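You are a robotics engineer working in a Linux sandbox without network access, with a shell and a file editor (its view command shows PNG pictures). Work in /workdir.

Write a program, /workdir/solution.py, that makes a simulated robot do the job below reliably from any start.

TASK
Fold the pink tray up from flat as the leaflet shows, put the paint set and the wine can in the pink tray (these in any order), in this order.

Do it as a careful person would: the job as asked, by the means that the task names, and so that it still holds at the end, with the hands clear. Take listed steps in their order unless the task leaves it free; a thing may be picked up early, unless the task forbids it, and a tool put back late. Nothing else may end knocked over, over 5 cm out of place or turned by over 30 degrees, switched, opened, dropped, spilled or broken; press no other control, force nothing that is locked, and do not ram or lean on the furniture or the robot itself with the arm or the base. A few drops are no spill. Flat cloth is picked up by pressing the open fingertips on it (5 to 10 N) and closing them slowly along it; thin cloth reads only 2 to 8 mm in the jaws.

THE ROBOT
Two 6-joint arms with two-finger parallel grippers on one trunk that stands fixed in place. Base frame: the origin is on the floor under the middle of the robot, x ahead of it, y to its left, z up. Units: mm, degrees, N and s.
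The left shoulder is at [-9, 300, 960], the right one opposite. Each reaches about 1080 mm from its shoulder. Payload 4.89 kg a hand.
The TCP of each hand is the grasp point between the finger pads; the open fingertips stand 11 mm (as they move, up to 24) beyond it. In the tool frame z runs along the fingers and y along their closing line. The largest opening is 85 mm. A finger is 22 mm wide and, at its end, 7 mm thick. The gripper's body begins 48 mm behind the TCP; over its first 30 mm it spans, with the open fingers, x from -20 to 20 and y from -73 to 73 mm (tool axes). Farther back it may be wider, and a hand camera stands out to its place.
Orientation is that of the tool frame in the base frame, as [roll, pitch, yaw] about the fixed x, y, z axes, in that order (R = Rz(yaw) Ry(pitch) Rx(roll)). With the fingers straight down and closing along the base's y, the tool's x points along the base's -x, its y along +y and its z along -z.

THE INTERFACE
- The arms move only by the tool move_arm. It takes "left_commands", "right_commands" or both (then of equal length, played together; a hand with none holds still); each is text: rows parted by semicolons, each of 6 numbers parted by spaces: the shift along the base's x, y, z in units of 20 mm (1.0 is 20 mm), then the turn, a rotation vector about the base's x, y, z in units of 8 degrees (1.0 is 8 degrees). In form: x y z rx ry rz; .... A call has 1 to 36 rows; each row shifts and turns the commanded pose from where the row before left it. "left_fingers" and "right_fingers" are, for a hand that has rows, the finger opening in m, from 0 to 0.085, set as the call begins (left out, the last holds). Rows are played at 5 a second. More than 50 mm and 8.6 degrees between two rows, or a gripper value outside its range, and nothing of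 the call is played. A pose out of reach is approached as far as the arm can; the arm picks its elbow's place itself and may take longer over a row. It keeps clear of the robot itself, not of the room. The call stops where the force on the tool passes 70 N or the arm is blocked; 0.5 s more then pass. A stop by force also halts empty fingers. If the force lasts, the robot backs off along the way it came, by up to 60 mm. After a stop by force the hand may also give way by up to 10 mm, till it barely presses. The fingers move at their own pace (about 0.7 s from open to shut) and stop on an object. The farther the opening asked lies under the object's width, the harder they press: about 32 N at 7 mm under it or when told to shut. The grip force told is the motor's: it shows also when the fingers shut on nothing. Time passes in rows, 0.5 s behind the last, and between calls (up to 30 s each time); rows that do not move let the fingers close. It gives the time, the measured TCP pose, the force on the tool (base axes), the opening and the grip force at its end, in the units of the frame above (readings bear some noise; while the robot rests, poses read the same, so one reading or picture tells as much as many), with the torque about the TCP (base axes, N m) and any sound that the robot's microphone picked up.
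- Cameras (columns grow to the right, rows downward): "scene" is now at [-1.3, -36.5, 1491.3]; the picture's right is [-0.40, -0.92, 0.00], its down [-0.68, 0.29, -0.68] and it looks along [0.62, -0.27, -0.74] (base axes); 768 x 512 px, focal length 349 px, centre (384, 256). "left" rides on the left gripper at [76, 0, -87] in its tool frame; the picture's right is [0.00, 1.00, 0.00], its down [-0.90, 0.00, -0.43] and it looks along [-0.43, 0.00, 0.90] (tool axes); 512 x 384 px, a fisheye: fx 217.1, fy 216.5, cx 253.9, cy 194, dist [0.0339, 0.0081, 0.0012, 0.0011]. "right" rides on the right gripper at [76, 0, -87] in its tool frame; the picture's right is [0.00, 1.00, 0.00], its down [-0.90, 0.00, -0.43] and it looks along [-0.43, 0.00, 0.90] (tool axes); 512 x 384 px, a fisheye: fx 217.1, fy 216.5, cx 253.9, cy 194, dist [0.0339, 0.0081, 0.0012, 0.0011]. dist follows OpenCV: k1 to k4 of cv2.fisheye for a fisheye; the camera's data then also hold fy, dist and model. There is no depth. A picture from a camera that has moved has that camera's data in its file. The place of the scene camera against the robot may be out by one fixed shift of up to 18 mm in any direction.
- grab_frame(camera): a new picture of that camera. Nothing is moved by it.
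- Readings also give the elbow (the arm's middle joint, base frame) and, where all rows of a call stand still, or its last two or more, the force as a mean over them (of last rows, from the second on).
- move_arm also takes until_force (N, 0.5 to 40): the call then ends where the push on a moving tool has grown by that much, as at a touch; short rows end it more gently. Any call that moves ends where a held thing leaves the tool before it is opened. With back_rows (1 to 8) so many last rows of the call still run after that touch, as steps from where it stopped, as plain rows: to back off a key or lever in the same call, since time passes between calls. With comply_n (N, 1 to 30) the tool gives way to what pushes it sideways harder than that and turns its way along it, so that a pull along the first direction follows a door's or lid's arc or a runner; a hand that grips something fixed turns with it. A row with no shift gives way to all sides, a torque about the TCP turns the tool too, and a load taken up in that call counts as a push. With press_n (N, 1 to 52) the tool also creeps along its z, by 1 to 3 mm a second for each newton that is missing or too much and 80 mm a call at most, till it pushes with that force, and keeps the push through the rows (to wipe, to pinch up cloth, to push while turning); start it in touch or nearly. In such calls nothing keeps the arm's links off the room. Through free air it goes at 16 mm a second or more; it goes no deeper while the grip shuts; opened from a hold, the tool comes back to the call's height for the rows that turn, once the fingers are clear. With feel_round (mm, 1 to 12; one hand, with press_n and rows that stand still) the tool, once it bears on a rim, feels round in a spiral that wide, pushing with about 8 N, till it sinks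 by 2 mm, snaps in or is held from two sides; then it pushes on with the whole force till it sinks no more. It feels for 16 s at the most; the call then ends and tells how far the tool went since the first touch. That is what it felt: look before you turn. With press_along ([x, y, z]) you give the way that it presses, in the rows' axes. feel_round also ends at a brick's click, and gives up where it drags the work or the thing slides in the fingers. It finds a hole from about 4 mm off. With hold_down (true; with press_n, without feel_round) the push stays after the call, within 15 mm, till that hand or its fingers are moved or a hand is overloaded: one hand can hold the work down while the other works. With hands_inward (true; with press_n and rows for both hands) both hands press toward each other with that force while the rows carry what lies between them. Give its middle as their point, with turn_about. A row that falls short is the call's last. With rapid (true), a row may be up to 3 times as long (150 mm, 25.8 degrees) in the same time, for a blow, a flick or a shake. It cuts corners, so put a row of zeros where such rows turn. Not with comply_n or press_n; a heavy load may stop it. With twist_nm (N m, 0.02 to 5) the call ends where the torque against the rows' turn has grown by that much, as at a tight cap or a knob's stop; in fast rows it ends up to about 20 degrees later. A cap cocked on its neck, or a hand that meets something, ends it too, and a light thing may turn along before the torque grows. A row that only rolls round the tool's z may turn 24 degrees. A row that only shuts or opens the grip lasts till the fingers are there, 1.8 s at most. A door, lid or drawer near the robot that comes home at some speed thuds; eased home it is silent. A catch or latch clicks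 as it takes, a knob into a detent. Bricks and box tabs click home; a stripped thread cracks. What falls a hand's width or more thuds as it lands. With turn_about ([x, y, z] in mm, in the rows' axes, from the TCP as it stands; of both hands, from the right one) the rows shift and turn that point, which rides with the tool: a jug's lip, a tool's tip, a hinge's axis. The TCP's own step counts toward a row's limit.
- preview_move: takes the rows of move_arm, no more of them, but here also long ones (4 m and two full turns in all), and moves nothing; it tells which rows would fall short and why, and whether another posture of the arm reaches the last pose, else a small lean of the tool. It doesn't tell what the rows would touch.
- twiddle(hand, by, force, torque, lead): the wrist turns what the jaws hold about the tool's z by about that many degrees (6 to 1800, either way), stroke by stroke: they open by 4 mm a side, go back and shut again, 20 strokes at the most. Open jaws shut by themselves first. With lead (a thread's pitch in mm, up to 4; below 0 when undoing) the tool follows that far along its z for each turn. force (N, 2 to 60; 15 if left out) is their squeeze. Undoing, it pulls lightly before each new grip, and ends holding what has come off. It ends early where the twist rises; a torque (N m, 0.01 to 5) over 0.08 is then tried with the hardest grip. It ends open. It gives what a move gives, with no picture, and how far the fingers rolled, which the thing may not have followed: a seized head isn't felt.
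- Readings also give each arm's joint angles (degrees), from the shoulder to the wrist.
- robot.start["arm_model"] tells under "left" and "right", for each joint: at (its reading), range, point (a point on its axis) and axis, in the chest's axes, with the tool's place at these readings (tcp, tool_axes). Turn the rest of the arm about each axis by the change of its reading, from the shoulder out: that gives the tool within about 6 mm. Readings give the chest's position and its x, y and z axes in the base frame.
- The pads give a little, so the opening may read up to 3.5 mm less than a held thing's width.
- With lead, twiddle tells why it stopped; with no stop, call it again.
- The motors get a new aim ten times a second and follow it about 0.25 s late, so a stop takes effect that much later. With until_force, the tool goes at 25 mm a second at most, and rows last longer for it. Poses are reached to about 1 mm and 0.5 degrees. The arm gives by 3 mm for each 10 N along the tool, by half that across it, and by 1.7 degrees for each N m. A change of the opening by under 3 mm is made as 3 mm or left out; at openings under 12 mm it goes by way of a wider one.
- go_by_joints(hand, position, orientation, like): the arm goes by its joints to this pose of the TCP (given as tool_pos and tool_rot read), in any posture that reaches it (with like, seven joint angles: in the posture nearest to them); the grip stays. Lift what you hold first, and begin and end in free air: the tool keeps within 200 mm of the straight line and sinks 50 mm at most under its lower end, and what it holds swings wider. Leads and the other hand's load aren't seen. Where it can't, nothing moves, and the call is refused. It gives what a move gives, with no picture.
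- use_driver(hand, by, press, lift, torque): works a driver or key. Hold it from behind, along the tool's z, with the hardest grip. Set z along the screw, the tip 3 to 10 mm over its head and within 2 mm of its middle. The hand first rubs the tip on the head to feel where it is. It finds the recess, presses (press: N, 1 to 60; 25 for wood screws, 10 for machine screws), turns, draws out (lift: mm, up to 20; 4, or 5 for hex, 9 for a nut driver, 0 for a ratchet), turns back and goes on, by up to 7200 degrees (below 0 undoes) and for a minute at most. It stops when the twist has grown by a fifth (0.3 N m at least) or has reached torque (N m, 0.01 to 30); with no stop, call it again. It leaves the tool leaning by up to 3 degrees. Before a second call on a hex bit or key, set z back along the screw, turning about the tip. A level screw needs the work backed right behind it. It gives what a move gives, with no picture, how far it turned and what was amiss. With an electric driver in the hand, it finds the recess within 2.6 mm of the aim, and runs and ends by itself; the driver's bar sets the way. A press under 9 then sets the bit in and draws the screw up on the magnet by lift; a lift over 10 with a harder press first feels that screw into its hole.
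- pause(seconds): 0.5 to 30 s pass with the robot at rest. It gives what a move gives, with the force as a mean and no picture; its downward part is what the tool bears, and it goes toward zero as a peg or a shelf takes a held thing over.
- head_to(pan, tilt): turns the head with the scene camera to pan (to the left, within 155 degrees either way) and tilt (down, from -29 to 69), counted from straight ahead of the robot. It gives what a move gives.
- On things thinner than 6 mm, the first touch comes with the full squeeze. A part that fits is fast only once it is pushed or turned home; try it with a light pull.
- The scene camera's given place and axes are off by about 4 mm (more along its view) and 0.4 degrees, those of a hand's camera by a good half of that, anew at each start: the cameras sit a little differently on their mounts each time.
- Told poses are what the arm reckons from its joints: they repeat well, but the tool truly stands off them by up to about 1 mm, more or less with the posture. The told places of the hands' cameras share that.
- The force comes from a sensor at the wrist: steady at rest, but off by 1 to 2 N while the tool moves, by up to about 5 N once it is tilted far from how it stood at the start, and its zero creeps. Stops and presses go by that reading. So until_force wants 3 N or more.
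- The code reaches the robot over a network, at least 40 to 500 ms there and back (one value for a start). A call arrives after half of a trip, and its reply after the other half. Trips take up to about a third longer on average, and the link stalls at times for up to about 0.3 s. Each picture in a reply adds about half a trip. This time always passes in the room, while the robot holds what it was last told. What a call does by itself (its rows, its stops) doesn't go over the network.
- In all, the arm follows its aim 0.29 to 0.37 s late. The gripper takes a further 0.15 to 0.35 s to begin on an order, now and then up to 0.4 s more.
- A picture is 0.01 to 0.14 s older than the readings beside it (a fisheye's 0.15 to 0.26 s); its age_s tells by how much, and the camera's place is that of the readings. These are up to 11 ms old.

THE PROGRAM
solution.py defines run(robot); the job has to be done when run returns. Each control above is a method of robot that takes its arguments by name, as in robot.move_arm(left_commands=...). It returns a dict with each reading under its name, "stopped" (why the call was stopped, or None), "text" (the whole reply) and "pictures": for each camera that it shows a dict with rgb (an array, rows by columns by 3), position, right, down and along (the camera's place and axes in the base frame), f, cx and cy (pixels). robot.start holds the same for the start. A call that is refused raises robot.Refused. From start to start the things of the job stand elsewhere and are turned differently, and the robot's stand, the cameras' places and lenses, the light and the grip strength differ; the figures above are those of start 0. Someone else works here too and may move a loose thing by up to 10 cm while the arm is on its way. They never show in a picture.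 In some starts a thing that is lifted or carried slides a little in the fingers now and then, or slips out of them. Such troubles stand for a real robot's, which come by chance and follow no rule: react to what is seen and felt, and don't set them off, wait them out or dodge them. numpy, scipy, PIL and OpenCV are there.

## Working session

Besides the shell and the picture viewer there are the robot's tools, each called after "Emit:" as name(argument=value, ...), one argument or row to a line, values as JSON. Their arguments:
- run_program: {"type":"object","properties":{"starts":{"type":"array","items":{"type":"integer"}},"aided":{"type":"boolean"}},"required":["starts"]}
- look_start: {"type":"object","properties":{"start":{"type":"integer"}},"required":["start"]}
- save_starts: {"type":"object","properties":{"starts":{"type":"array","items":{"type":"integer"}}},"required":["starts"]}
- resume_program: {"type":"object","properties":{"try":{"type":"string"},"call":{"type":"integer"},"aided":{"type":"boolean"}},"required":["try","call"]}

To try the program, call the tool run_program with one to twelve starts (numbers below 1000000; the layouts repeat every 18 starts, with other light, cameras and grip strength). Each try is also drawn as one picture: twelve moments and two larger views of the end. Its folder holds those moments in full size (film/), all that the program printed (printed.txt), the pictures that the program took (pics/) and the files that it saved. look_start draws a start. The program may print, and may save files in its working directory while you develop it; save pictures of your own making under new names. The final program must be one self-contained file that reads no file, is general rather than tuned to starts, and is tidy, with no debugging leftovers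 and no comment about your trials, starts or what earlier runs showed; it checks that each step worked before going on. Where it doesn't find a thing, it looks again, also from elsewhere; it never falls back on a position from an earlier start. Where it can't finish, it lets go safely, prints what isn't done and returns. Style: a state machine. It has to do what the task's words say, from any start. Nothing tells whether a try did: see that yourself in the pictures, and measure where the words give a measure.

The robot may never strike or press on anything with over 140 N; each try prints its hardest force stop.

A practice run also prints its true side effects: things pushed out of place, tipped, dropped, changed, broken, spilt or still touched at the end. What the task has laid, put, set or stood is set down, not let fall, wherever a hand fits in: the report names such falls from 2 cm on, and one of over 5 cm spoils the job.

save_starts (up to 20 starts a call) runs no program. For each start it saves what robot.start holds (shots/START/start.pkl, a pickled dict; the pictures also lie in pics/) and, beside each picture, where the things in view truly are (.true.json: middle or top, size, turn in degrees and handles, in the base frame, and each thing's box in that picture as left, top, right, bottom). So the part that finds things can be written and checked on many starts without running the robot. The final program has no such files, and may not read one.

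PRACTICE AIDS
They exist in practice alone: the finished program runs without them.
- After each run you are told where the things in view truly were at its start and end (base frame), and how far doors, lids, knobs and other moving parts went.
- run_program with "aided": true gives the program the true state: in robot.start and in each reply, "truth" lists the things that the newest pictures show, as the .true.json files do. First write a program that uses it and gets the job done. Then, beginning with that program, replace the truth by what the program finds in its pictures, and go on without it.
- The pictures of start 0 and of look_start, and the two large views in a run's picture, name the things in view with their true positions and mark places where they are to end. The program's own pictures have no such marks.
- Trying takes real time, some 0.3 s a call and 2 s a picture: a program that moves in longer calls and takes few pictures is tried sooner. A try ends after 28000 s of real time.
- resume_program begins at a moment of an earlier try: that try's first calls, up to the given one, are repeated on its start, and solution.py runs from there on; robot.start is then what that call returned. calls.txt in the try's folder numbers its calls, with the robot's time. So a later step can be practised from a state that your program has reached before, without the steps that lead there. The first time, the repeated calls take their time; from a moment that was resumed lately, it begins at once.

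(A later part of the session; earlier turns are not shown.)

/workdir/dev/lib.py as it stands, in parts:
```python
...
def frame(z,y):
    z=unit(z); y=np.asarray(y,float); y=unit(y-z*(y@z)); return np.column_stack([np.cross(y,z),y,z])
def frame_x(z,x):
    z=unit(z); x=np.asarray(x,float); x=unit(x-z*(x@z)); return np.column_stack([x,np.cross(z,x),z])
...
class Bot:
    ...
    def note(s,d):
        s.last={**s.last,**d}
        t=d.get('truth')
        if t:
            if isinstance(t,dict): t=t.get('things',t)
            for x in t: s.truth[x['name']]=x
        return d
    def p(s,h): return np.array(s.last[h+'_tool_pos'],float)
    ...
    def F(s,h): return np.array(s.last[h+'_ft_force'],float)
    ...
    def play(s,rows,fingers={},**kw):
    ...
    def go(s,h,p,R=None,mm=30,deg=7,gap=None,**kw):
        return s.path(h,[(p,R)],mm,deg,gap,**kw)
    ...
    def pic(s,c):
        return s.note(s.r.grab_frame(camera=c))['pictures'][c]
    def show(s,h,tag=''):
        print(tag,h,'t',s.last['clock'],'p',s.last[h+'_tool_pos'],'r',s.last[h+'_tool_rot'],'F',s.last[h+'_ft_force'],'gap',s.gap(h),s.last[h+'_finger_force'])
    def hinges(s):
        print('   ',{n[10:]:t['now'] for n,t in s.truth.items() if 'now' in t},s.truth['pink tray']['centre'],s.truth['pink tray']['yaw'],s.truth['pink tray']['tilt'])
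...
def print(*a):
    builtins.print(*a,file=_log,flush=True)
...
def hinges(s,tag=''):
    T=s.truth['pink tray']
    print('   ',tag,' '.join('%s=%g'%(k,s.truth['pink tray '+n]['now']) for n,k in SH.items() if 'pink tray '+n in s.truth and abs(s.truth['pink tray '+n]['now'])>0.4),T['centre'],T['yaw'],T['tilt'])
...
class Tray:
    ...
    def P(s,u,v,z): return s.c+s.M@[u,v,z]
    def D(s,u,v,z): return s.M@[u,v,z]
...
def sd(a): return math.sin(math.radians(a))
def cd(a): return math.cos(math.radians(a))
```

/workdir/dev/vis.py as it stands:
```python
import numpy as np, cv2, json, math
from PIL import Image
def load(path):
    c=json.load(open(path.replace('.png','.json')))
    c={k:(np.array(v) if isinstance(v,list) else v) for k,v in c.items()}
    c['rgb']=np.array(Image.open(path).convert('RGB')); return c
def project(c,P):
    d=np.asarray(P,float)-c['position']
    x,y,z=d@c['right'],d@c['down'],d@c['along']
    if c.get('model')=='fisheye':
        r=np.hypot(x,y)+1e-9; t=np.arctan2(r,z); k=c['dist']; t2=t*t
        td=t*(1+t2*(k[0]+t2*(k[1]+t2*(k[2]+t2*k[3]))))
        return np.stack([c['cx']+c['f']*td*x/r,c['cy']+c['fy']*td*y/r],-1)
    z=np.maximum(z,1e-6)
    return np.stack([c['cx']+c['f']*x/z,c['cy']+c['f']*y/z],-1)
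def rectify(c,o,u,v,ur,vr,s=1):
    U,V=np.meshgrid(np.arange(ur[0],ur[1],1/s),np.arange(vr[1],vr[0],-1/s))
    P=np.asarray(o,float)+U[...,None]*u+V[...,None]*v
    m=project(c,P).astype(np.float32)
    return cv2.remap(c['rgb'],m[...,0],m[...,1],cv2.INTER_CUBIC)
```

```bash
cd /workdir; grep -v STOP $(ls -d runs/* | tail -1)/log.txt
```

```text
hold left t 11.5 p [555.3, 40.9, 767.3] r [180.0, 15.3, -176.8] F [-2.9, 3.8, 30.2] gap 0.0 30.1
tilt 0 10
touch [  10.4 -138.5   24.3] [-0.2  0.   0.3] Bw 0.0
edge [   9.5 -133.3   24.5] [ 0.5 -1.3 -0.2] Bw 0.0
press [  10.7 -132.4   24.5] [ 0.8 -9.   1.9] Bw -0.0
up [   9.9 -128.2   28. ] [-0.1 -0.2 -0.1] Bw 1.2
back [  10.1 -137.8   28.4] [ 0.   0.1 -0.2] Bw 1.2
touch [   9.6 -137.8   24.3] [-0.5 -0.2  0.3] Bw 1.2
edge [  10.1 -137.8   24.3] [-0.6  0.5  1.2] Bw 1.2
press [  11.  -131.    24.1] [ 2.5 -9.6  1. ] Bw 1.0
up [  11.1 -130.2   27.3] [ 2.2 -8.9 -0.3] Bw 4.4
back [   9.8 -134.8   27.9] [-0.  -0.1 -0.1] Bw 0.9
touch [   8.8 -134.8   24. ] [-0.1 -0.6  0.7] Bw 0.9
edge [   9.3 -134.9   23.9] [-0.4 -0.1  1.6] Bw 0.9
press [  10.3 -130.    24.1] [ 1.8 -9.7  1.2] Bw 0.8
up [  10.1 -129.3   27.2] [  2.6 -10.5  -0.4] Bw 4.0
back [   8.8 -133.8   28. ] [0.  0.1 0.1] Bw 1.1
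flat [   8.8 -111.9   25.9] [0.  0.  0.2] Bw -0.0
off [  10.2 -115.2  100. ] [-0.1 -0.3 -0.2] Bw -0.0
tilt 0 4
touch [  10.1 -137.4   24.2] [-0.3 -0.3  1. ] Bw -0.0
edge [  10.5 -137.7   24.1] [-0.4  0.3  1.1] Bw -0.0
press [  10.3 -131.6   24.3] [-0.2 -0.5  1.2] Bw -0.0
up [  10.3 -128.    27.8] [-0.  -0.1  0.2] Bw 0.5
back [  10.2 -138.2   28. ] [-0.1  0.   0. ] Bw 0.5
touch [   9.9 -138.3   24.1] [-0.2 -0.1  0.6] Bw 0.5
edge [  10.5 -135.8   24.1] [ 0.1 -0.7  1.2] Bw 0.5
press [  10.6 -131.8   23.8] [-0.  -0.8  0.9] Bw 0.5
up [  10.2 -129.9   27.1] [ 0.8 -3.5 -0.4] Bw 3.3
back [  10.6 -137.3   27.8] [-0.3 -0.3  0.2] Bw 1.0
touch [   9.7 -137.5   24. ] [-0.1 -0.5  0.6] Bw 1.0
edge [   9.7 -137.5   24.2] [-0.3  0.1 -0.1] Bw 1.0
press [  10.4 -132.    24.3] [-0.4 -0.4  0.1] Bw 1.0
up [  10.2 -130.    27.5] [ 0.  -3.3 -0.1] Bw 3.3
back [   9.9 -137.3   28.2] [0.2 0.1 0. ] Bw 1.3
flat [   9.4 -114.5   25.9] [ 0.1 -0.   0.9] Bw -0.0
off [  10.7 -115.    99.8] [-0.3 -0.2  0.1] Bw -0.0
tilt -10 8
touch [  10.1 -133.7   25.7] [-0.1 -0.3 -0.2] Bw -0.0
edge [  10.2 -133.5   25.9] [-0.1  0.1 -0.4] Bw -0.0
press [  11.5 -125.4   25.8] [ 0.8 -9.   1.4] Bw -0.0
up [  10.7 -116.1   29.7] [-0.1 -0.2 -0.5] Bw -0.0
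back [   9.7 -133.9   29.2] [-0.3  0.4 -0.7] Bw -0.0
touch [   9.4 -134.2   25.7] [-0.2  0.1 -0.3] Bw -0.0
edge [   9.5 -131.7   25.8] [ 0.1 -0.2 -0.6] Bw -0.0
press [  10.6 -124.9   25.6] [ 0.6 -7.6 -0.8] Bw 0.0
up [  10.5 -124.2   28.9] [ 1.1 -6.4 -0.7] Bw 3.5
back [   9.5 -131.1   29.3] [-0.3 -0.1 -0.4] Bw 0.3
touch [   8.9 -130.8   25.7] [ 0.1 -0.2 -0.3] Bw 0.3
edge [  10.  -128.8   25.6] [-0.5 -0.2  0.5] Bw 0.3
press [  10.6 -123.8   25.7] [-0.1 -8.1  1.1] Bw 0.0
up [  10.8 -123.4   29. ] [ 1.8 -8.2 -0.8] Bw 3.6
back [   9.2 -131.1   29.9] [-0.1  0.5 -0.7] Bw 0.9
flat [   8.7 -112.4   27.7] [ 0.1 -0.1 -0.2] Bw -0.0
off [  10.1 -114.9   99.1] [-0.2  0.2 -0.6] Bw -0.0
```

View /tmp/a.png

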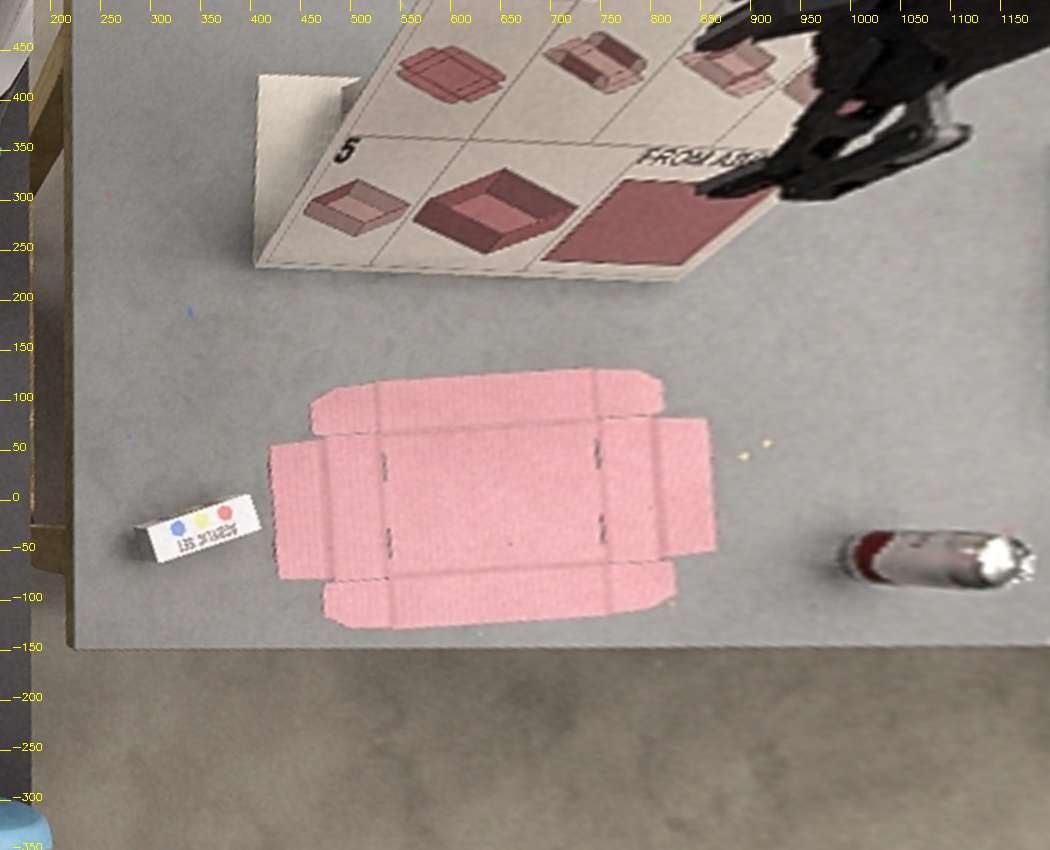

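```bash
cd /workdir/dev; cat > e5.py <<'E'
def run(robot):
    b=Bot(robot); T=Tray(b)
    b.go('left',b.p('left')+[0,0,60],gap=85)
    RL=frame_x(-Z,T.v)
    b.go('left',T.P(0,58,320),RL)
    b.go('left',T.P(0,58,25),RL)
    d=b.go('left',T.P(0,58,5),RL,mm=3,until_force=5)
    d=b.play({'left':[np.zeros(6)]*5},press_n=20,hold_down=True,press_along=[0,0,-1]); b.show('left','hold')
    def loc(tag): print(tag,b.last['clock'],T.loc(b.p('right')),np.round(T.M.T@b.F('right'),1),b.last.get('right_mean force'),'Bw',b.truth['pink tray back wall']['now'])
    RR=frame_x(-Z,-T.v)
    u=0;F=4
    b.go('right',T.P(u,-138,100),RR,gap=0)
    for rep in range(2):
        b.go('right',T.P(u,-138,29),RR)
        d=b.go('right',T.P(u,-138,15),RR,mm=2,until_force=4); loc('touch')
        z0=T.loc(b.p('right'))[2]
        b.go('right',T.P(u,-135,z0+0.2),RR,mm=1)
        d=b.play({'right':[np.zeros(6)]*8},press_n=F,press_along=list(T.v)); loc('press')
        d=b.play({'right':[np.array([0,0,0.025,0,0,0])]*(4 if rep==0 else 12)},press_n=F,press_along=list(T.v)); loc('up')
        if rep==0: b.go('right',T.P(u,-138,T.loc(b.p('right'))[2]),RR,mm=3); loc('back')
    a0=7
    for a1 in [20,35,50]:
        A=np.linspace(a0,a1,8); rows=[np.r_[T.D(0,52.3*(cd(x)-cd(y)),52.3*(sd(y)-sd(x))*0.9)/20,0,0,0] for x,y in zip(A,A[1:])]; a0=a1
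        d=b.play({'right':rows},press_n=3,press_along=list(T.v)); loc('arc%d'%a1)
    b.pic('right'); b.pic('scene')
    def relax(z):
        b.note(robot.pause(seconds=1)); loc('  held')
        b.go('right',T.P(u,T.loc(b.p('right'))[1]-3,z),RR,mm=8)
        b.go('right',T.P(u,-138,z),RR,mm=8); loc('  free')
        b.note(robot.pause(seconds=4)); loc('  +4s')
    relax(58)
    b.go('right',T.P(u,-138,27),RR,mm=8)
    b.go('right',T.P(u,-110,33),RR,mm=3); loc('in')
    b.go('right',T.P(u,-83,55),RR,mm=3); loc('90')
    relax(55)
    b.go('right',T.P(u,-138,40),RR,mm=8)
    b.go('right',T.P(u,-83,58),RR,mm=4)
    b.go('right',T.P(u,-70,58),RR,mm=3); loc('110')
    relax(58)
    b.go('right',T.P(u,-83,58),RR,mm=4)
    b.go('right',T.P(u,-55,55),RR,mm=3); loc('130')
    b.pic('right'); b.pic('scene')
    relax(58)
    b.note(robot.pause(seconds=30)); loc('  +30s')
    b.note(robot.pause(seconds=30)); loc('  +30s')
    b.pic('right'); b.pic('scene'); b.hinges()
E
cat lib.py e5.py > ../solution.py
```

```text
(no output)
```

Emit:
run_program(
  starts=[5],
  aided=true,
)

```text
start 5: the program ran to its end; ended at 172 s after 52 calls; force stops 0; side effects: kit tray is still touched; picture: runs/007_start5/film.png
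truly, at the start (base frame, mm): pink tray middle [637.0, 0.0, 741.0], turned -177.0 degrees; paint set middle [333.0, -28.0, 758.0], turned -162.0 degrees; pink tray inside top [637.0, -4.0, 742.0], turned -177.0 degrees; wine can middle [1004.0, -59.0, 787.0], turned -161.0 degrees; leaflet middle [612.0, 318.0, 873.0], turned -2.0 degrees; pink tray right front ear middle [491.0, 87.0, 741.0], turned to -0.0 degrees (shut 90.0, open 0.0); pink tray front wall middle [631.0, 97.0, 741.0], turned to -0.0 degrees (shut 90.0, open 0.0); pink tray back wall middle [643.0, -96.0, 741.0], turned to -0.0 degrees (shut 90.0, open 0.0); pink tray right outer wall middle [500.0, -8.0, 741.0], turned to 0.0 degrees (shut 90.0, open 0.0); pink tray right wall top middle [472.0, -10.0, 741.0], turned to -0.0 degrees (shut 90.0, open 0.0); pink tray right back ear middle [503.0, -103.0, 741.0], turned to -0.0 degrees (shut 90.0, open 0.0); pink tray left front ear middle [771.0, 104.0, 741.0], turned to -0.0 degrees (shut 90.0, open 0.0); pink tray right inner wall middle [444.0, -11.0, 741.0], turned to -0.0 degrees (shut 90.0, open 0.0); pink tray left back ear middle [783.0, -86.0, 741.0], turned to -0.0 degrees (shut 90.0, open 0.0); pink tray left outer wall middle [774.0, 9.0, 741.0], turned to 0.0 degrees (shut 90.0, open 0.0); pink tray left wall top middle [802.0, 10.0, 741.0], turned to -0.0 degrees (shut 90.0, open 0.0)
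truly, at the end (base frame, mm): pink tray middle [639.0, 0.0, 741.0], turned -177.0 degrees; paint set middle [333.0, -28.0, 758.0], turned -162.0 degrees; pink tray inside top [639.0, -4.0, 742.0], turned -177.0 degrees; wine can middle [1004.0, -59.0, 787.0], turned -161.0 degrees; pink tray front wall middle [633.0, 97.0, 741.0], turned to 0.0 degrees (shut 90.0, open 0.0); pink tray back wall middle [644.0, -97.0, 741.0], turned to 1.0 degrees (shut 90.0, open 0.0); pink tray left front ear middle [773.0, 104.0, 741.0], turned to 0.0 degrees (shut 90.0, open 0.0); pink tray right front ear middle [493.0, 87.0, 741.0], turned to 0.0 degrees (shut 90.0, open 0.0); pink tray left outer wall middle [775.0, 9.0, 741.0], turned to 0.0 degrees (shut 90.0, open 0.0); pink tray right outer wall middle [502.0, -8.0, 741.0], turned to 0.0 degrees (shut 90.0, open 0.0); pink tray right back ear middle [505.0, -104.0, 741.0], turned to -0.0 degrees (shut 90.0, open 0.0); pink tray left back ear middle [784.0, -87.0, 741.0], turned to -0.0 degrees (shut 90.0, open 0.0); pink tray left wall top middle [804.0, 10.0, 741.0], turned to -0.0 degrees (shut 90.0, open 0.0); pink tray right wall top middle [474.0, -10.0, 741.0], turned to -0.0 degrees (shut 90.0, open 0.0); pink tray left inner wall middle [831.0, 12.0, 741.0], turned to -0.0 degrees (shut 90.0, open 0.0); pink tray right inner wall middle [446.0, -11.0, 741.0], turned to -0.0 degrees (shut 90.0, open 0.0)
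truly, parts that move: pink tray right front ear turns from 90 (shut) to 0 (open) degrees: -0 at the start, -0 to -0 on the way, 0 at the end; pink tray front wall turns from 90 (shut) to 0 (open) degrees: -0 at the start, -0 to -0 on the way, 0 at the end; pink tray back wall turns from 90 (shut) to 0 (open) degrees: -0 at the start, -0 to 1.2 on the way, 1 at the end; pink tray right outer wall turns from 90 (shut) to 0 (open) degrees: 0 at the start, 0 to 0 on the way, 0 at the end; pink tray right wall top turns from 90 (shut) to 0 (open) degrees: -0 at the start, -0 to -0 on the way, -0 at the end; pink tray right back ear turns from 90 (shut) to 0 (open) degrees: -0 at the start, -0 to -0 on the way, -0 at the end; pink tray left front ear turns from 90 (shut) to 0 (open) degrees: -0 at the start, -0 to -0 on the way, 0 at the end; pink tray right inner wall turns from 90 (shut) to 0 (open) degrees: -0 at the start, -0 to -0 on the way, -0 at the end
```

```bash
cd /workdir; grep -v STOP $(ls -d runs/* | tail -1)/log.txt
```

```text
hold left t 12.0 p [634.7, 57.1, 752.6] r [179.9, -0.1, 93.0] F [-4.3, 2.7, 18.8] gap 85.5 0.5
touch 19.1 [  -0.7 -138.1   24. ] [ 0.3 -0.   0. ] [-0.1, 0.0, -0.13] Bw -0.0
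press 23.5 [   0.3 -133.2   24.8] [ 0.1 -3.6  0. ] [0.21, -3.09, 0.02] Bw 0.1
up 25.3 [   0.3 -133.5   25.8] [-0.1 -3.2  0.2] [0.21, -3.09, 0.02] Bw 0.3
back 26.7 [-1.000e-01 -1.366e+02  2.670e+01] [0.  0.3 0.3] [0.21, -3.09, 0.02] Bw 0.3
touch 29.7 [  -0.4 -136.8   24.2] [-0.3  0.3  0.4] [0.21, -3.09, 0.02] Bw 0.3
press 33.7 [-1.000e-01 -1.332e+02  2.420e+01] [ 0.1 -3.7  0.2] [-0.14, -3.26, 0.03] Bw 0.2
up 37.0 [   0.4 -130.4   30.2] [-0.5 -0.6  0. ] [-0.14, -3.26, 0.03] Bw 1.2
arc20 39.4 [   0.4 -122.6   40.5] [-0.2 -0.3 -0.1] [-0.14, -3.26, 0.03] Bw 1.2
arc35 41.8 [  -0.2 -110.7   51.2] [ 0.1 -0.2  0. ] [-0.14, -3.26, 0.03] Bw 1.1
arc50 44.2 [  0.1 -95.9  60.2] [ 0.2 -0.4  0.2] [-0.14, -3.26, 0.03] Bw 1.1
  held 46.9 [ -0.  -95.9  60.2] [-0.1 -0.4  0.3] [-0.12, -0.31, 0.18] Bw 1.1
  free 50.0 [  -0.2 -137.9   58.4] [0.3 0.3 0.4] [-0.12, -0.31, 0.18] Bw 1.1
  +4s 54.8 [  -0.3 -137.7   58.3] [0.  0.5 0.2] [0.12, 0.33, 0.17] Bw 1.1
in 59.6 [   0.3 -110.    33. ] [ 0.1 -0.4  0.1] [0.12, 0.33, 0.17] Bw 1.1
90 63.0 [  0.8 -83.4  55.1] [ 0.2 -0.2  0.2] [0.12, 0.33, 0.17] Bw 1.1
  held 64.8 [  0.7 -83.3  55.1] [ 0.2 -0.1  0.1] [0.22, -0.43, 0.08] Bw 1.1
  free 68.4 [   1.1 -139.    55. ] [ 0.2 -0.2  0.4] [0.22, -0.43, 0.08] Bw 1.1
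  +4s 73.1 [   0.8 -138.5   55.1] [ 0.1 -0.1  0.5] [0.12, 0.09, 0.38] Bw 1.1
110 80.4 [  0.6 -70.1  57.8] [-0.1 -0.3  0.2] [0.12, 0.09, 0.38] Bw 1.1
  held 82.2 [  0.7 -70.1  58.1] [ 0.2 -0.5  0.3] [-0.05, -0.37, 0.18] Bw 1.1
  free 86.2 [   1.1 -137.9   57.6] [ 0.1  0.6 -0.1] [-0.05, -0.37, 0.18] Bw 1.1
  +4s 91.0 [   1.1 -137.7   57.6] [-0.2  0.2  0.3] [-0.13, 0.27, 0.23] Bw 1.1
130 97.8 [  1.7 -55.   54.6] [ 0.1 -0.5  0.3] [-0.13, 0.27, 0.23] Bw 1.1
  held 100.5 [  1.7 -55.   54.7] [-0.1 -0.3  0.4] [0.1, -0.37, 0.46] Bw 1.1
  free 104.6 [   1.8 -138.8   58.1] [-0.  -0.4  0.3] [0.1, -0.37, 0.46] Bw 1.1
  +4s 109.4 [   1.8 -138.6   58.1] [ 0.2 -0.2  0.2] [-0.13, -0.02, 0.26] Bw 1.1
  +30s 140.2 [   1.8 -138.6   58.1] [-0.3  0.1  0. ] [-0.13, -0.02, 0.18] Bw 1.0
  +30s 171.0 [   1.8 -138.6   58. ] [-0.1  0.   0.2] [-0.14, -0.04, 0.13] Bw 1.0
     Bw=1 [639.0, 0.0, 741.0] -177.0 0
```

```bash
cd /workdir/dev; python3 - <<'E'
s=open('e5.py').read()
i=s.index("    b.go('left',b.p('left')"); j=s.index("    def loc")
s=s[:i]+s[j:]
s=s.replace("for rep in range(2):","for rep in range(5):").replace("*(4 if rep==0 else 12)","*12").replace("        if rep==0: b.go(","        if b.F('right')@T.v<-2: break\n        b.go(")
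s=s.replace(",b.last.get('right_mean force')","")
s=s.replace("    RR=frame_x(-Z,-T.v)","    np.set_printoptions(suppress=True)\n    RR=frame_x(-Z,-T.v)")
open('e6.py','w').write(s)
E
cat lib.py e6.py > ../solution.py
```

```text
(no output)
```

Emit:
resume_program(
  try="007_start5",
  call=52,
  aided=true,
)

```text
start 5: the program ran to its end; ended at 369 s after 66 calls; force stops 0; side effects: kit tray is still touched; picture: runs/008_start5/film.png
truly, at the start (base frame, mm): pink tray middle [637.0, 0.0, 741.0], turned -177.0 degrees; paint set middle [333.0, -28.0, 758.0], turned -162.0 degrees; pink tray inside top [637.0, -4.0, 742.0], turned -177.0 degrees; wine can middle [1004.0, -59.0, 787.0], turned -161.0 degrees; leaflet middle [612.0, 318.0, 873.0], turned -2.0 degrees; pink tray right front ear middle [491.0, 87.0, 741.0], turned to -0.0 degrees (shut 90.0, open 0.0); pink tray front wall middle [631.0, 97.0, 741.0], turned to -0.0 degrees (shut 90.0, open 0.0); pink tray back wall middle [643.0, -96.0, 741.0], turned to -0.0 degrees (shut 90.0, open 0.0); pink tray right outer wall middle [500.0, -8.0, 741.0], turned to 0.0 degrees (shut 90.0, open 0.0); pink tray right wall top middle [472.0, -10.0, 741.0], turned to -0.0 degrees (shut 90.0, open 0.0); pink tray right back ear middle [503.0, -103.0, 741.0], turned to -0.0 degrees (shut 90.0, open 0.0); pink tray left front ear middle [771.0, 104.0, 741.0], turned to -0.0 degrees (shut 90.0, open 0.0); pink tray right inner wall middle [444.0, -11.0, 741.0], turned to -0.0 degrees (shut 90.0, open 0.0); pink tray left back ear middle [783.0, -86.0, 741.0], turned to -0.0 degrees (shut 90.0, open 0.0); pink tray left outer wall middle [774.0, 9.0, 741.0], turned to 0.0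 degrees (shut 90.0, open 0.0); pink tray left wall top middle [802.0, 10.0, 741.0], turned to -0.0 degrees (shut 90.0, open 0.0)
truly, at the end (base frame, mm): pink tray middle [640.0, 0.0, 741.0], turned -177.0 degrees; paint set middle [333.0, -28.0, 758.0], turned -162.0 degrees; pink tray inside top [640.0, -4.0, 742.0], turned -177.0 degrees; wine can middle [1004.0, -59.0, 787.0], turned -161.0 degrees; pink tray front wall middle [634.0, 97.0, 741.0], turned to 0.0 degrees (shut 90.0, open 0.0); pink tray back wall middle [645.0, -97.0, 741.0], turned to 1.0 degrees (shut 90.0, open 0.0); pink tray left front ear middle [774.0, 104.0, 741.0], turned to 0.0 degrees (shut 90.0, open 0.0); pink tray right front ear middle [494.0, 87.0, 741.0], turned to 0.0 degrees (shut 90.0, open 0.0); pink tray left outer wall middle [776.0, 9.0, 741.0], turned to 0.0 degrees (shut 90.0, open 0.0); pink tray right outer wall middle [503.0, -8.0, 741.0], turned to 0.0 degrees (shut 90.0, open 0.0); pink tray left back ear middle [785.0, -87.0, 741.0], turned to -0.0 degrees (shut 90.0, open 0.0); pink tray right back ear middle [505.0, -103.0, 741.0], turned to -0.0 degrees (shut 90.0, open 0.0); pink tray left wall top middle [804.0, 10.0, 741.0], turned to -0.0 degrees (shut 90.0, open 0.0); pink tray right wall top middle [475.0, -10.0, 741.0], turned to -0.0 degrees (shut 90.0, open 0.0); pink tray left inner wall middle [832.0, 12.0, 741.0], turned to -0.0 degrees (shut 90.0, open 0.0); pink tray right inner wall middle [447.0, -11.0, 741.0], turned to -0.0 degrees (shut 90.0, open 0.0)
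truly, parts that move: pink tray right front ear turns from 90 (shut) to 0 (open) degrees: -0 at the start, -0 to -0 on the way, 0 at the end; pink tray front wall turns from 90 (shut) to 0 (open) degrees: -0 at the start, -0 to -0 on the way, 0 at the end; pink tray back wall turns from 90 (shut) to 0 (open) degrees: -0 at the start, -0 to 1.2 on the way, 1 at the end; pink tray right outer wall turns from 90 (shut) to 0 (open) degrees: 0 at the start, 0 to 0 on the way, 0 at the end; pink tray right wall top turns from 90 (shut) to 0 (open) degrees: -0 at the start, -0 to -0 on the way, -0 at the end; pink tray right back ear turns from 90 (shut) to 0 (open) degrees: -0 at the start, -0 to -0 on the way, -0 at the end; pink tray left front ear turns from 90 (shut) to 0 (open) degrees: -0 at the start, -0 to -0 on the way, 0 at the end; pink tray right inner wall turns from 90 (shut) to 0 (open) degrees: -0 at the start, -0 to -0 on the way, -0 at the end
```

```bash
cd /workdir; grep -v STOP $(ls -d runs/* | tail -1)/log.txt
```

```text
touch 176.6 [  -1.  -138.1   23.9] [-0.3  0.3  0.5] Bw 1.0
press 181.0 [   0.4 -133.3   24.1] [ 0.4 -3.3 -0.1] Bw 0.2
up 184.3 [   0.5 -129.7   30.7] [ 0.1 -0.2  0.2] Bw 1.2
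back 185.9 [   0.3 -138.    30.5] [ 0.1 -0.1 -0.2] Bw 1.2
touch 188.8 [  -0.2 -138.    24. ] [-0.2 -0.2  0.2] Bw 1.2
press 193.0 [   0.2 -133.4   24.2] [ 0.4 -2.7  0. ] Bw 0.4
up 196.3 [   0.3 -130.4   30.5] [-0.3 -0.2  0. ] Bw 1.1
back 197.9 [   0.2 -138.    30.6] [ 0.1 -0.1 -0.3] Bw 1.1
touch 200.8 [  -0.2 -138.2   23.9] [ 0.1 -0.   0.4] Bw 1.1
press 205.2 [   0.  -133.2   24.2] [ 0.4 -3.4  0.3] Bw 0.2
up 208.6 [  -0.3 -130.4   30.2] [-0.2 -0.5 -0.3] Bw 1.2
back 210.2 [   0.7 -137.7   30.3] [-0.4  0.1  0.1] Bw 1.2
touch 213.2 [  -0.  -137.7   24.3] [-0.5 -0.5  0.2] Bw 1.2
press 217.4 [   0.5 -132.9   24.3] [-0.7 -5.7  0.1] Bw 1.1
up 220.7 [   0.2 -131.3   30.1] [ 0.1 -0.  -0.3] Bw 1.1
back 222.5 [   0.6 -138.    30.2] [ 0.1 -0.  -0.3] Bw 1.1
touch 225.4 [  -0.  -137.8   23.9] [-0.2 -0.4  0.4] Bw 1.1
press 229.6 [   0.2 -132.9   24.3] [ 0.1 -3.4  0.4] Bw 1.0
up 232.9 [   0.2 -130.2   30.7] [-0.1 -0.6  0.2] Bw 1.2
back 234.5 [   0.1 -138.    30.5] [-0.5 -0.3  0. ] Bw 1.2
arc20 236.8 [   0.2 -130.1   40.3] [-0.  -0.5 -0.3] Bw 1.2
arc35 239.2 [   0.9 -119.    51.6] [-0.4 -0.4 -0.1] Bw 1.2
arc50 241.6 [   0.  -104.1   60.7] [-0.3 -0.1 -0.2] Bw 1.2
  held 244.3 [   0.  -104.2   60.6] [-0.3 -0.6 -0.2] Bw 1.2
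  free 247.2 [   0.1 -138.5   57.9] [-0.2 -0.2  0.2] Bw 1.2
  +4s 252.0 [  -0.  -138.3   57.9] [-0.4  0.2  0.5] Bw 1.2
in 256.7 [   0.5 -110.    32.6] [-0.6 -0.4  0.1] Bw 1.2
90 260.1 [  0.4 -83.6  54.1] [ 0.2 -0.2 -0.4] Bw 1.2
  held 262.0 [  0.4 -83.7  54. ] [-0.  -0.5 -0.2] Bw 1.2
  free 265.5 [   1.1 -138.8   54.7] [-0.4  0.2  0.2] Bw 1.2
  +4s 270.3 [   1.1 -138.7   54.7] [-0.5  0.1  0.1] Bw 1.2
110 277.7 [  0.5 -70.5  57.2] [-0.2 -0.8  0. ] Bw 1.2
  held 279.5 [  0.6 -70.6  57.3] [-0.3 -0.4  0. ] Bw 1.1
  free 283.4 [   1.4 -137.9   57.4] [-0.3 -0.1 -0.1] Bw 1.1
  +4s 288.2 [   1.4 -137.8   57.5] [-0.5  0.1  0.1] Bw 1.1
130 294.9 [  1.8 -55.2  54.3] [-0.7 -0.4  0.1] Bw 1.1
  held 297.6 [  1.9 -55.1  54.2] [-0.4 -0.2 -0.1] Bw 1.1
  free 301.8 [   1.9 -138.7   57.5] [-0.5  0.   0. ] Bw 1.1
  +4s 306.5 [   1.9 -138.6   57.5] [-0.3  0.2  0.2] Bw 1.1
  +30s 337.3 [   1.9 -138.6   57.5] [-0.3  0.3 -0.2] Bw 1.1
  +30s 368.1 [   1.9 -138.6   57.5] [-0.7  0.4 -0.1] Bw 1.0
     Bw=1 [640.0, 0.0, 741.0] -177.0 0
```

```bash
cd /workdir/dev; echo "np.set_printoptions(suppress=True)" >> lib.py; cat > e7.py <<'E'
def run(robot):
    b=Bot(robot); T=Tray(b)
    def st(): return '%s %s Bw %s'%(T.loc(b.p('right')),np.round(T.M.T@b.F('right'),1),b.truth['pink tray back wall']['now'])
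    def loc(tag): print(tag,st())
    def flat():
        RR=frame_x(-Z,-T.v)
        b.go('right',T.P(0,-140,70),RR,gap=0);b.go('right',T.P(0,-138,45),RR)
    u=0
    def stroke(name,RR,v0,zt,F,gap,n=3,dz=1.5):
        print(name,F)
        b.go('right',T.P(u,v0-5,zt+25),RR,gap=gap)
        for rep in range(n):
            b.go('right',T.P(u,v0-5,zt+4),RR)
            d=b.go('right',T.P(u,v0-5,zt-8),RR,mm=2,until_force=4)
            z0=T.loc(b.p('right'))[2]
            b.go('right',T.P(u,v0-1.5,z0+0.1),RR,mm=1)
            d=b.play({'right':[np.zeros(6)]*8},press_n=F,press_along=list(T.v)); s=st()
            d=b.play({'right':[np.array([0,0,dz/20,0,0,0])]*int(9/dz)},press_n=F,press_along=list(T.v)); print('  ',s,'->',st())
            b.go('right',T.P(u,v0-8,T.loc(b.p('right'))[2]),RR,mm=3)
        loc('  free')
    stroke('side',frame_x(-Z,-T.v),-133,24,10,0)
    stroke('corner',frame_x(-Z,T.D(sd(30),-cd(30),0)),-136,24,8,0,2)
    stroke('back',frame_x(-Z,-T.u),-130,24,8,0,2)
    b.go('right',T.P(u,-140,70))
    t=1.5
    stroke('pad',frame(T.D(0,sd(t),-cd(t)),T.v),-123.3+42.3,12,8,85,3)
    b.pic('right')
E
cat lib.py e7.py > ../solution.py
```

```text
(no output)
```

Emit:
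resume_program(
  try="007_start5",
  call=52,
  aided=true,
)

```text
start 5: the program ran to its end; ended at 303 s after 66 calls; force stops 0; side effects: kit tray is still touched; picture: runs/009_start5/film.png
truly, at the start (base frame, mm): pink tray middle [637.0, 0.0, 741.0], turned -177.0 degrees; paint set middle [333.0, -28.0, 758.0], turned -162.0 degrees; pink tray inside top [637.0, -4.0, 742.0], turned -177.0 degrees; wine can middle [1004.0, -59.0, 787.0], turned -161.0 degrees; leaflet middle [612.0, 318.0, 873.0], turned -2.0 degrees; pink tray right front ear middle [491.0, 87.0, 741.0], turned to -0.0 degrees (shut 90.0, open 0.0); pink tray front wall middle [631.0, 97.0, 741.0], turned to -0.0 degrees (shut 90.0, open 0.0); pink tray back wall middle [643.0, -96.0, 741.0], turned to -0.0 degrees (shut 90.0, open 0.0); pink tray right outer wall middle [500.0, -8.0, 741.0], turned to 0.0 degrees (shut 90.0, open 0.0); pink tray right wall top middle [472.0, -10.0, 741.0], turned to -0.0 degrees (shut 90.0, open 0.0); pink tray right back ear middle [503.0, -103.0, 741.0], turned to -0.0 degrees (shut 90.0, open 0.0); pink tray left front ear middle [771.0, 104.0, 741.0], turned to -0.0 degrees (shut 90.0, open 0.0); pink tray right inner wall middle [444.0, -11.0, 741.0], turned to -0.0 degrees (shut 90.0, open 0.0); pink tray left back ear middle [783.0, -86.0, 741.0], turned to -0.0 degrees (shut 90.0, open 0.0); pink tray left outer wall middle [774.0, 9.0, 741.0], turned to 0.0 degrees (shut 90.0, open 0.0); pink tray left wall top middle [802.0, 10.0, 741.0], turned to -0.0 degrees (shut 90.0, open 0.0)
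truly, at the end (base frame, mm): pink tray middle [639.0, 1.0, 741.0], turned -177.0 degrees; paint set middle [333.0, -28.0, 758.0], turned -162.0 degrees; pink tray inside top [640.0, -3.0, 742.0], turned -177.0 degrees; wine can middle [1004.0, -59.0, 787.0], turned -161.0 degrees; pink tray back wall middle [645.0, -96.0, 741.0], turned to -0.0 degrees (shut 90.0, open 0.0); pink tray front wall middle [634.0, 98.0, 741.0], turned to 0.1 degrees (shut 90.0, open 0.0); pink tray right back ear middle [505.0, -103.0, 741.0], turned to 0.0 degrees (shut 90.0, open 0.0); pink tray left back ear middle [785.0, -86.0, 741.0], turned to 0.0 degrees (shut 90.0, open 0.0); pink tray left front ear middle [773.0, 105.0, 741.0], turned to 0.0 degrees (shut 90.0, open 0.0); pink tray right front ear middle [494.0, 88.0, 741.0], turned to 0.0 degrees (shut 90.0, open 0.0); pink tray left outer wall middle [776.0, 9.0, 741.0], turned to 0.0 degrees (shut 90.0, open 0.0); pink tray right outer wall middle [503.0, -7.0, 741.0], turned to 0.0 degrees (shut 90.0, open 0.0); pink tray left wall top middle [804.0, 11.0, 741.0], turned to -0.0 degrees (shut 90.0, open 0.0); pink tray right wall top middle [474.0, -9.0, 741.0], turned to -0.0 degrees (shut 90.0, open 0.0); pink tray left inner wall middle [832.0, 12.0, 741.0], turned to -0.0 degrees (shut 90.0, open 0.0); pink tray right inner wall middle [447.0, -11.0, 741.0], turned to -0.0 degrees (shut 90.0, open 0.0)
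truly, parts that move: pink tray right front ear turns from 90 (shut) to 0 (open) degrees: -0 at the start, -0 to -0 on the way, 0 at the end; pink tray front wall turns from 90 (shut) to 0 (open) degrees: -0 at the start, -0 to 0.1 on the way, 0.1 at the end; pink tray back wall turns from 90 (shut) to 0 (open) degrees: -0 at the start, -0.1 to 9.8 on the way, -0 at the end; pink tray right outer wall turns from 90 (shut) to 0 (open) degrees: 0 at the start, 0 to 0 on the way, 0 at the end; pink tray right wall top turns from 90 (shut) to 0 (open) degrees: -0 at the start, -0 to -0 on the way, -0 at the end; pink tray right back ear turns from 90 (shut) to 0 (open) degrees: -0 at the start, -0 to 0.1 on the way, 0 at the end; pink tray left front ear turns from 90 (shut) to 0 (open) degrees: -0 at the start, -0 to -0 on the way, 0 at the end; pink tray right inner wall turns from 90 (shut) to 0 (open) degrees: -0 at the start, -0 to -0 on the way, -0 at the end
```

```bash
cd /workdir; grep -v STOP $(ls -d runs/* | tail -1)/log.txt
```

```text
side 10
   [  -0.  -132.4   24. ] [ 1.  -9.3  0.1] Bw 0.9 -> [   0.  -131.3   32.3] [  1.2 -10.2  -0.7] Bw 9.8
   [   0.7 -132.    24.2] [ 0.9 -9.3  0.1] Bw -0.0 -> [   0.9 -128.2   33. ] [-0.1 -0.3 -0.3] Bw 0.0
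   [   0.2 -131.9   24.2] [-1.1 -9.1  0.6] Bw 0.0 -> [   0.2 -131.2   32. ] [-0.5 -7.9 -1.2] Bw 8.6
  free [   0.1 -138.1   33.7] [-0.1  0.2  0. ] Bw -0.0
corner 8
   [   0.1 -128.5   26. ] [ 0.6 -2.4  4.2] Bw -0.0 -> [  -0.2 -119.3   33.3] [-0.1 -0.6 -0.1] Bw -0.0
   [   1.4 -128.7   26. ] [-0.7 -2.8  4.1] Bw -0.1 -> [   0.1 -120.    32.9] [-0.6 -0.2  0.2] Bw -0.0
  free [   0.4 -143.6   32.6] [-0.3  0.1  0.3] Bw -0.0
back 8
   [   0.8 -123.3   25.7] [ 0.2 -2.7  4.3] Bw -0.0 -> [   0.5 -113.    33.3] [-0.4 -0.7  0. ] Bw -0.0
   [   1.3 -122.8   25.7] [-0.1 -2.4  3.7] Bw -0.1 -> [   0.4 -112.8   32.9] [ 0.3 -0.7  0. ] Bw -0.0
  free [   0.1 -138.1   32.8] [-0.1 -0.1  0.1] Bw -0.0
pad 8
   [  0.5 -74.6  13.5] [ 0.4 -2.6  4. ] Bw -0.0 -> [ -0.2 -64.4  21.2] [-0.3 -0.7  0.3] Bw -0.0
   [  0.7 -75.7  13.3] [-1.1 -3.5  5.4] Bw -0.1 -> [  0.4 -67.3  20. ] [-0.4 -0.2  0.2] Bw -0.0
   [  0.9 -73.8  13.8] [-0.3 -3.   5. ] Bw -0.1 -> [  0.2 -64.7  20.8] [-0.2 -0.3  0.1] Bw -0.0
  free [ -0.1 -88.6  21.3] [-0.4 -0.1  0. ] Bw -0.0
```

```bash
cd /workdir/dev; sed -n 51,61p ../runs/009_start5/calls.txt; cat > e8.py <<'E'
def run(robot):
    b=Bot(robot); T=Tray(b)
    def loc(tag): print(tag,b.last['clock'],T.loc(b.p('right')),np.round(T.M.T@b.F('right'),1),'Bw',b.truth['pink tray back wall']['now'],b.truth['pink tray']['centre'],b.truth['pink tray']['tilt'])
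    RR=frame_x(-Z,-T.v); u=0
    loc('start')
    a0=10
    for a1,F in [(20,9),(30,7),(45,5),(60,4)]:
        A=np.linspace(a0,a1,6); rows=[np.r_[T.D(0,52.3*(cd(x)-cd(y)),52.3*(sd(y)-sd(x))*0.9)/20,0,0,0] for x,y in zip(A,A[1:])]; a0=a1
        d=b.play({'right':rows},press_n=F,press_along=list(T.v)); loc('arc%d'%a1)
    b.pic('right'); b.pic('scene')
    def relax(z):
        b.note(robot.pause(seconds=1)); loc('  held')
        b.go('right',T.P(u,T.loc(b.p('right'))[1]-3,z),RR,mm=8)
        b.go('right',T.P(u,-105,z),RR,mm=4)
        b.go('right',T.P(u,-138,35),RR,mm=3); loc('  free')
        b.note(robot.pause(seconds=4)); loc('  +4s')
    b.go('right',T.P(u,-95,55),RR,mm=2); loc('..')
    b.go('right',T.P(u,-83,55),RR,mm=2); loc('90')
    relax(55)
    b.go('right',T.P(u,-83,58),RR,mm=4)
    b.go('right',T.P(u,-70,58),RR,mm=3); loc('110')
    relax(58)
    b.go('right',T.P(u,-83,58),RR,mm=4)
    b.go('right',T.P(u,-55,55),RR,mm=3); loc('130')
    b.pic('right'); b.pic('scene')
    relax(58)
    b.go('right',T.P(u,-83,58),RR,mm=4)
    b.go('right',T.P(u,-55,55),RR,mm=3)
    b.go('right',T.P(u,-45,40),RR,mm=3); loc('150')
    relax(58)
    b.note(robot.pause(seconds=30)); loc('  +30s')
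    b.note(robot.pause(seconds=30)); loc('  +30s')
    b.pic('right'); b.pic('scene'); b.hinges()
E
cat lib.py e8.py > ../solution.py
```

```text
51 171.3 s grab_frame
52 171.7 s grab_frame
53 173.1 s move_arm
54 174.2 s move_arm
55 175.9 s move_arm
56 177.7 s move_arm
57 180.3 s move_arm
58 182.5 s move_arm
59 184.3 s move_arm
60 185.5 s move_arm
61 187.3 s move_arm
```

Emit:
resume_program(
  try="009_start5",
  call=58,
  aided=true,
)

```text
start 5: the program ran to its end; ended at 341 s after 41 calls; force stops 0; side effects: kit tray is still touched; picture: runs/010_start5/film.png
truly, at the start (base frame, mm): pink tray middle [637.0, 0.0, 741.0], turned -177.0 degrees; paint set middle [333.0, -28.0, 758.0], turned -162.0 degrees; pink tray inside top [637.0, -4.0, 742.0], turned -177.0 degrees; wine can middle [1004.0, -59.0, 787.0], turned -161.0 degrees; leaflet middle [612.0, 318.0, 873.0], turned -2.0 degrees; pink tray right front ear middle [491.0, 87.0, 741.0], turned to -0.0 degrees (shut 90.0, open 0.0); pink tray front wall middle [631.0, 97.0, 741.0], turned to -0.0 degrees (shut 90.0, open 0.0); pink tray back wall middle [643.0, -96.0, 741.0], turned to -0.0 degrees (shut 90.0, open 0.0); pink tray right outer wall middle [500.0, -8.0, 741.0], turned to 0.0 degrees (shut 90.0, open 0.0); pink tray right wall top middle [472.0, -10.0, 741.0], turned to -0.0 degrees (shut 90.0, open 0.0); pink tray right back ear middle [503.0, -103.0, 741.0], turned to -0.0 degrees (shut 90.0, open 0.0); pink tray left front ear middle [771.0, 104.0, 741.0], turned to -0.0 degrees (shut 90.0, open 0.0); pink tray right inner wall middle [444.0, -11.0, 741.0], turned to -0.0 degrees (shut 90.0, open 0.0); pink tray left back ear middle [783.0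, -86.0, 741.0], turned to -0.0 degrees (shut 90.0, open 0.0); pink tray left outer wall middle [774.0, 9.0, 741.0], turned to 0.0 degrees (shut 90.0, open 0.0); pink tray left wall top middle [802.0, 10.0, 741.0], turned to -0.0 degrees (shut 90.0, open 0.0)
truly, at the end (base frame, mm): pink tray middle [640.0, 1.0, 741.0], turned -177.0 degrees; paint set middle [333.0, -28.0, 758.0], turned -162.0 degrees; pink tray inside top [640.0, -3.0, 742.0], turned -177.0 degrees; wine can middle [1004.0, -59.0, 787.0], turned -161.0 degrees; pink tray front wall middle [634.0, 97.0, 741.0], turned to 0.3 degrees (shut 90.0, open 0.0); pink tray back wall middle [645.0, -96.0, 745.0], turned to 8.7 degrees (shut 90.0, open 0.0); pink tray left front ear middle [774.0, 104.0, 741.0], turned to 0.0 degrees (shut 90.0, open 0.0); pink tray right front ear middle [494.0, 87.0, 741.0], turned to 0.0 degrees (shut 90.0, open 0.0); pink tray right back ear middle [505.0, -103.0, 745.0], turned to -0.1 degrees (shut 90.0, open 0.0); pink tray left outer wall middle [776.0, 9.0, 741.0], turned to 0.0 degrees (shut 90.0, open 0.0); pink tray right outer wall middle [503.0, -8.0, 741.0], turned to 0.0 degrees (shut 90.0, open 0.0); pink tray left back ear middle [785.0, -86.0, 745.0], turned to -0.1 degrees (shut 90.0, open 0.0); pink tray left wall top middle [805.0, 11.0, 741.0], turned to -0.0 degrees (shut 90.0, open 0.0); pink tray right wall top middle [475.0, -9.0, 741.0], turned to -0.0 degrees (shut 90.0, open 0.0); pink tray left inner wall middle [832.0, 12.0, 741.0], turned to -0.0 degrees (shut 90.0, open 0.0); pink tray right inner wall middle [447.0, -11.0, 741.0], turned to -0.0 degrees (shut 90.0, open 0.0)
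truly, parts that move: pink tray right front ear turns from 90 (shut) to 0 (open) degrees: -0 at the start, -0 to -0 on the way, 0 at the end; pink tray front wall turns from 90 (shut) to 0 (open) degrees: -0 at the start, -0 to 0.4 on the way, 0.3 at the end; pink tray back wall turns from 90 (shut) to 0 (open) degrees: -0 at the start, -0 to 27.1 on the way, 8.7 at the end; pink tray right outer wall turns from 90 (shut) to 0 (open) degrees: 0 at the start, 0 to 0 on the way, 0 at the end; pink tray right wall top turns from 90 (shut) to 0 (open) degrees: -0 at the start, -0 to -0 on the way, -0 at the end; pink tray right back ear turns from 90 (shut) to 0 (open) degrees: -0 at the start, -0.1 to -0 on the way, -0.1 at the end; pink tray left front ear turns from 90 (shut) to 0 (open) degrees: -0 at the start, -0 to -0 on the way, 0 at the end; pink tray right inner wall turns from 90 (shut) to 0 (open) degrees: -0 at the start, -0 to -0 on the way, -0 at the end
```

```bash
cd /workdir; grep -v STOP $(ls -d runs/* | tail -1)/log.txt
```

```text
start 182.5 [  -0.  -132.5   32.2] [  1.2 -10.2  -0.7] Bw 9.8 [639.0, 1.0, 741.0] 0
arc20 184.5 [   0.3 -130.7   39.7] [-0.2 -7.4 -1.3] Bw 17.9 [639.0, 1.0, 741.0] 0
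arc30 186.5 [   0.4 -127.7   47.8] [-0.3 -5.3 -1.3] Bw 27.1 [639.0, 1.0, 741.0] 0
arc45 188.5 [   0.4 -119.6   58.2] [-0.3 -0.5 -0.5] Bw 8.6 [639.0, 1.0, 741.0] 0
arc60 190.5 [   1.1 -103.6   65.6] [-0.  -0.1 -0.2] Bw 8.6 [639.0, 1.0, 741.0] 0
.. 193.8 [ -0.1 -94.9  55.4] [-0.1 -0.3  0.3] Bw 8.6 [639.0, 1.0, 741.0] 0
90 196.0 [ -0.5 -82.8  54.9] [-0.2 -0.4  0.3] Bw 8.6 [639.0, 1.0, 741.0] 0
  held 197.8 [ -0.5 -82.8  54.8] [-0.2 -0.4 -0.1] Bw 8.6 [639.0, 1.0, 741.0] 0
  free 204.5 [  -0.8 -136.8   35.6] [-0.1  0.4  0.1] Bw 8.6 [639.0, 1.0, 741.0] 0
  +4s 209.3 [  -0.9 -136.7   35.5] [ 0.3 -0.2  0. ] Bw 8.6 [639.0, 1.0, 741.0] 0
110 215.4 [ -1.  -68.5  58.2] [-0.2 -0.6  0.5] Bw 8.6 [639.0, 1.0, 741.0] 0
  held 217.2 [ -1.  -68.6  58.1] [-0.2 -0.3  0.6] Bw 8.6 [639.0, 1.0, 741.0] 0
  free 225.0 [  -1.1 -137.2   35.8] [-0.3 -0.5  0.4] Bw 8.6 [639.0, 1.0, 741.0] 0
  +4s 229.8 [  -1.2 -137.2   35.9] [-0.3  0.   0.4] Bw 8.7 [639.0, 1.0, 741.0] 0
130 236.7 [ -0.5 -53.6  55.5] [ 0.2 -0.2 -0.3] Bw 8.7 [639.0, 1.0, 741.0] 0
  held 239.4 [ -0.4 -53.6  55.4] [-0.1 -0.5  0. ] Bw 8.7 [639.0, 1.0, 741.0] 0
  free 248.0 [  -0.6 -137.    36.2] [0.  0.3 0.8] Bw 8.7 [639.0, 1.0, 741.0] 0
  +4s 252.8 [  -0.7 -136.9   36.3] [-0.  -0.3  0.2] Bw 8.7 [639.0, 1.0, 741.0] 0
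150 262.3 [ -0.2 -45.3  41.9] [-0.8 -6.6  4.2] Bw 8.7 [639.0, 1.0, 741.0] 0
  held 264.1 [ -0.2 -45.4  41.8] [-0.9 -6.7  4.5] Bw 8.7 [639.0, 1.0, 741.0] 0
  free 273.4 [  -0.7 -137.7   36.2] [-0.4 -0.1  0.3] Bw 8.7 [639.0, 1.0, 741.0] 0
  +4s 278.3 [  -0.8 -137.5   36.2] [-0.  -0.1  0.4] Bw 8.7 [639.0, 1.0, 741.0] 0
  +30s 309.0 [  -0.8 -137.5   36.2] [-0.3  0.2  0. ] Bw 8.7 [639.0, 1.0, 741.0] 0
  +30s 339.8 [  -0.8 -137.5   36.2] [-0.  -0.2 -0.1] Bw 8.7 [640.0, 1.0, 741.0] 0
     Bw=8.7 [640.0, 1.0, 741.0] -177.0 0
```

```bash
cd /workdir/dev; cat > lay.py <<'E'
from vis import *
import pickle
def truth(s):
    T={}
    for c in ['scene','left','right']:
        for t in json.load(open(f'/workdir/shots/{s}/pics/000_{c}.true.json'))['things']: T[t['name']]=t
    return T
if __name__=='__main__':
    S=0.3; W=int(1100*S);H=int(1150*S)
    M=np.zeros((H*3,W*6,3),np.uint8)
    for s in range(18):
        c=load(f'../shots/{s}/pics/000_scene.png'); T=truth(s)
        im=rectify(c,[0,0,740],np.array([0,-1,0]),np.array([1,0,0]),(-450,650),(100,1250),S)[:H,:W].copy()
        px=lambda p:(int((450-p[1])*S),int((1250-p[0])*S))
        for n in ['leaflet','paint set','wine can']:
            if n in T:
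                t=T[n];a=math.radians(t['yaw']);u=np.array([math.cos(a),math.sin(a)]);v=np.array([-u[1],u[0]]);cc=np.array(t['centre'][:2])
                cv2.polylines(im,[np.array([px(cc+i*u*t['size'][0]/2+j*v*t['size'][1]/2) for i,j in [(1,1),(1,-1),(-1,-1),(-1,1)]])],True,(255,255,0))
        cv2.circle(im,px([60,-420]),int(925*S),(0,255,0));cv2.circle(im,px([60,420]),int(925*S),(0,255,255))
        cv2.putText(im,str(s),(5,20),0,0.7,(255,0,0),2)
        M[s//6*H:s//6*H+H,s%6*W:s%6*W+W]=im
    Image.fromarray(M).save('/tmp/a.png')
E
python3 lay.py
```

```text
(no output)
```

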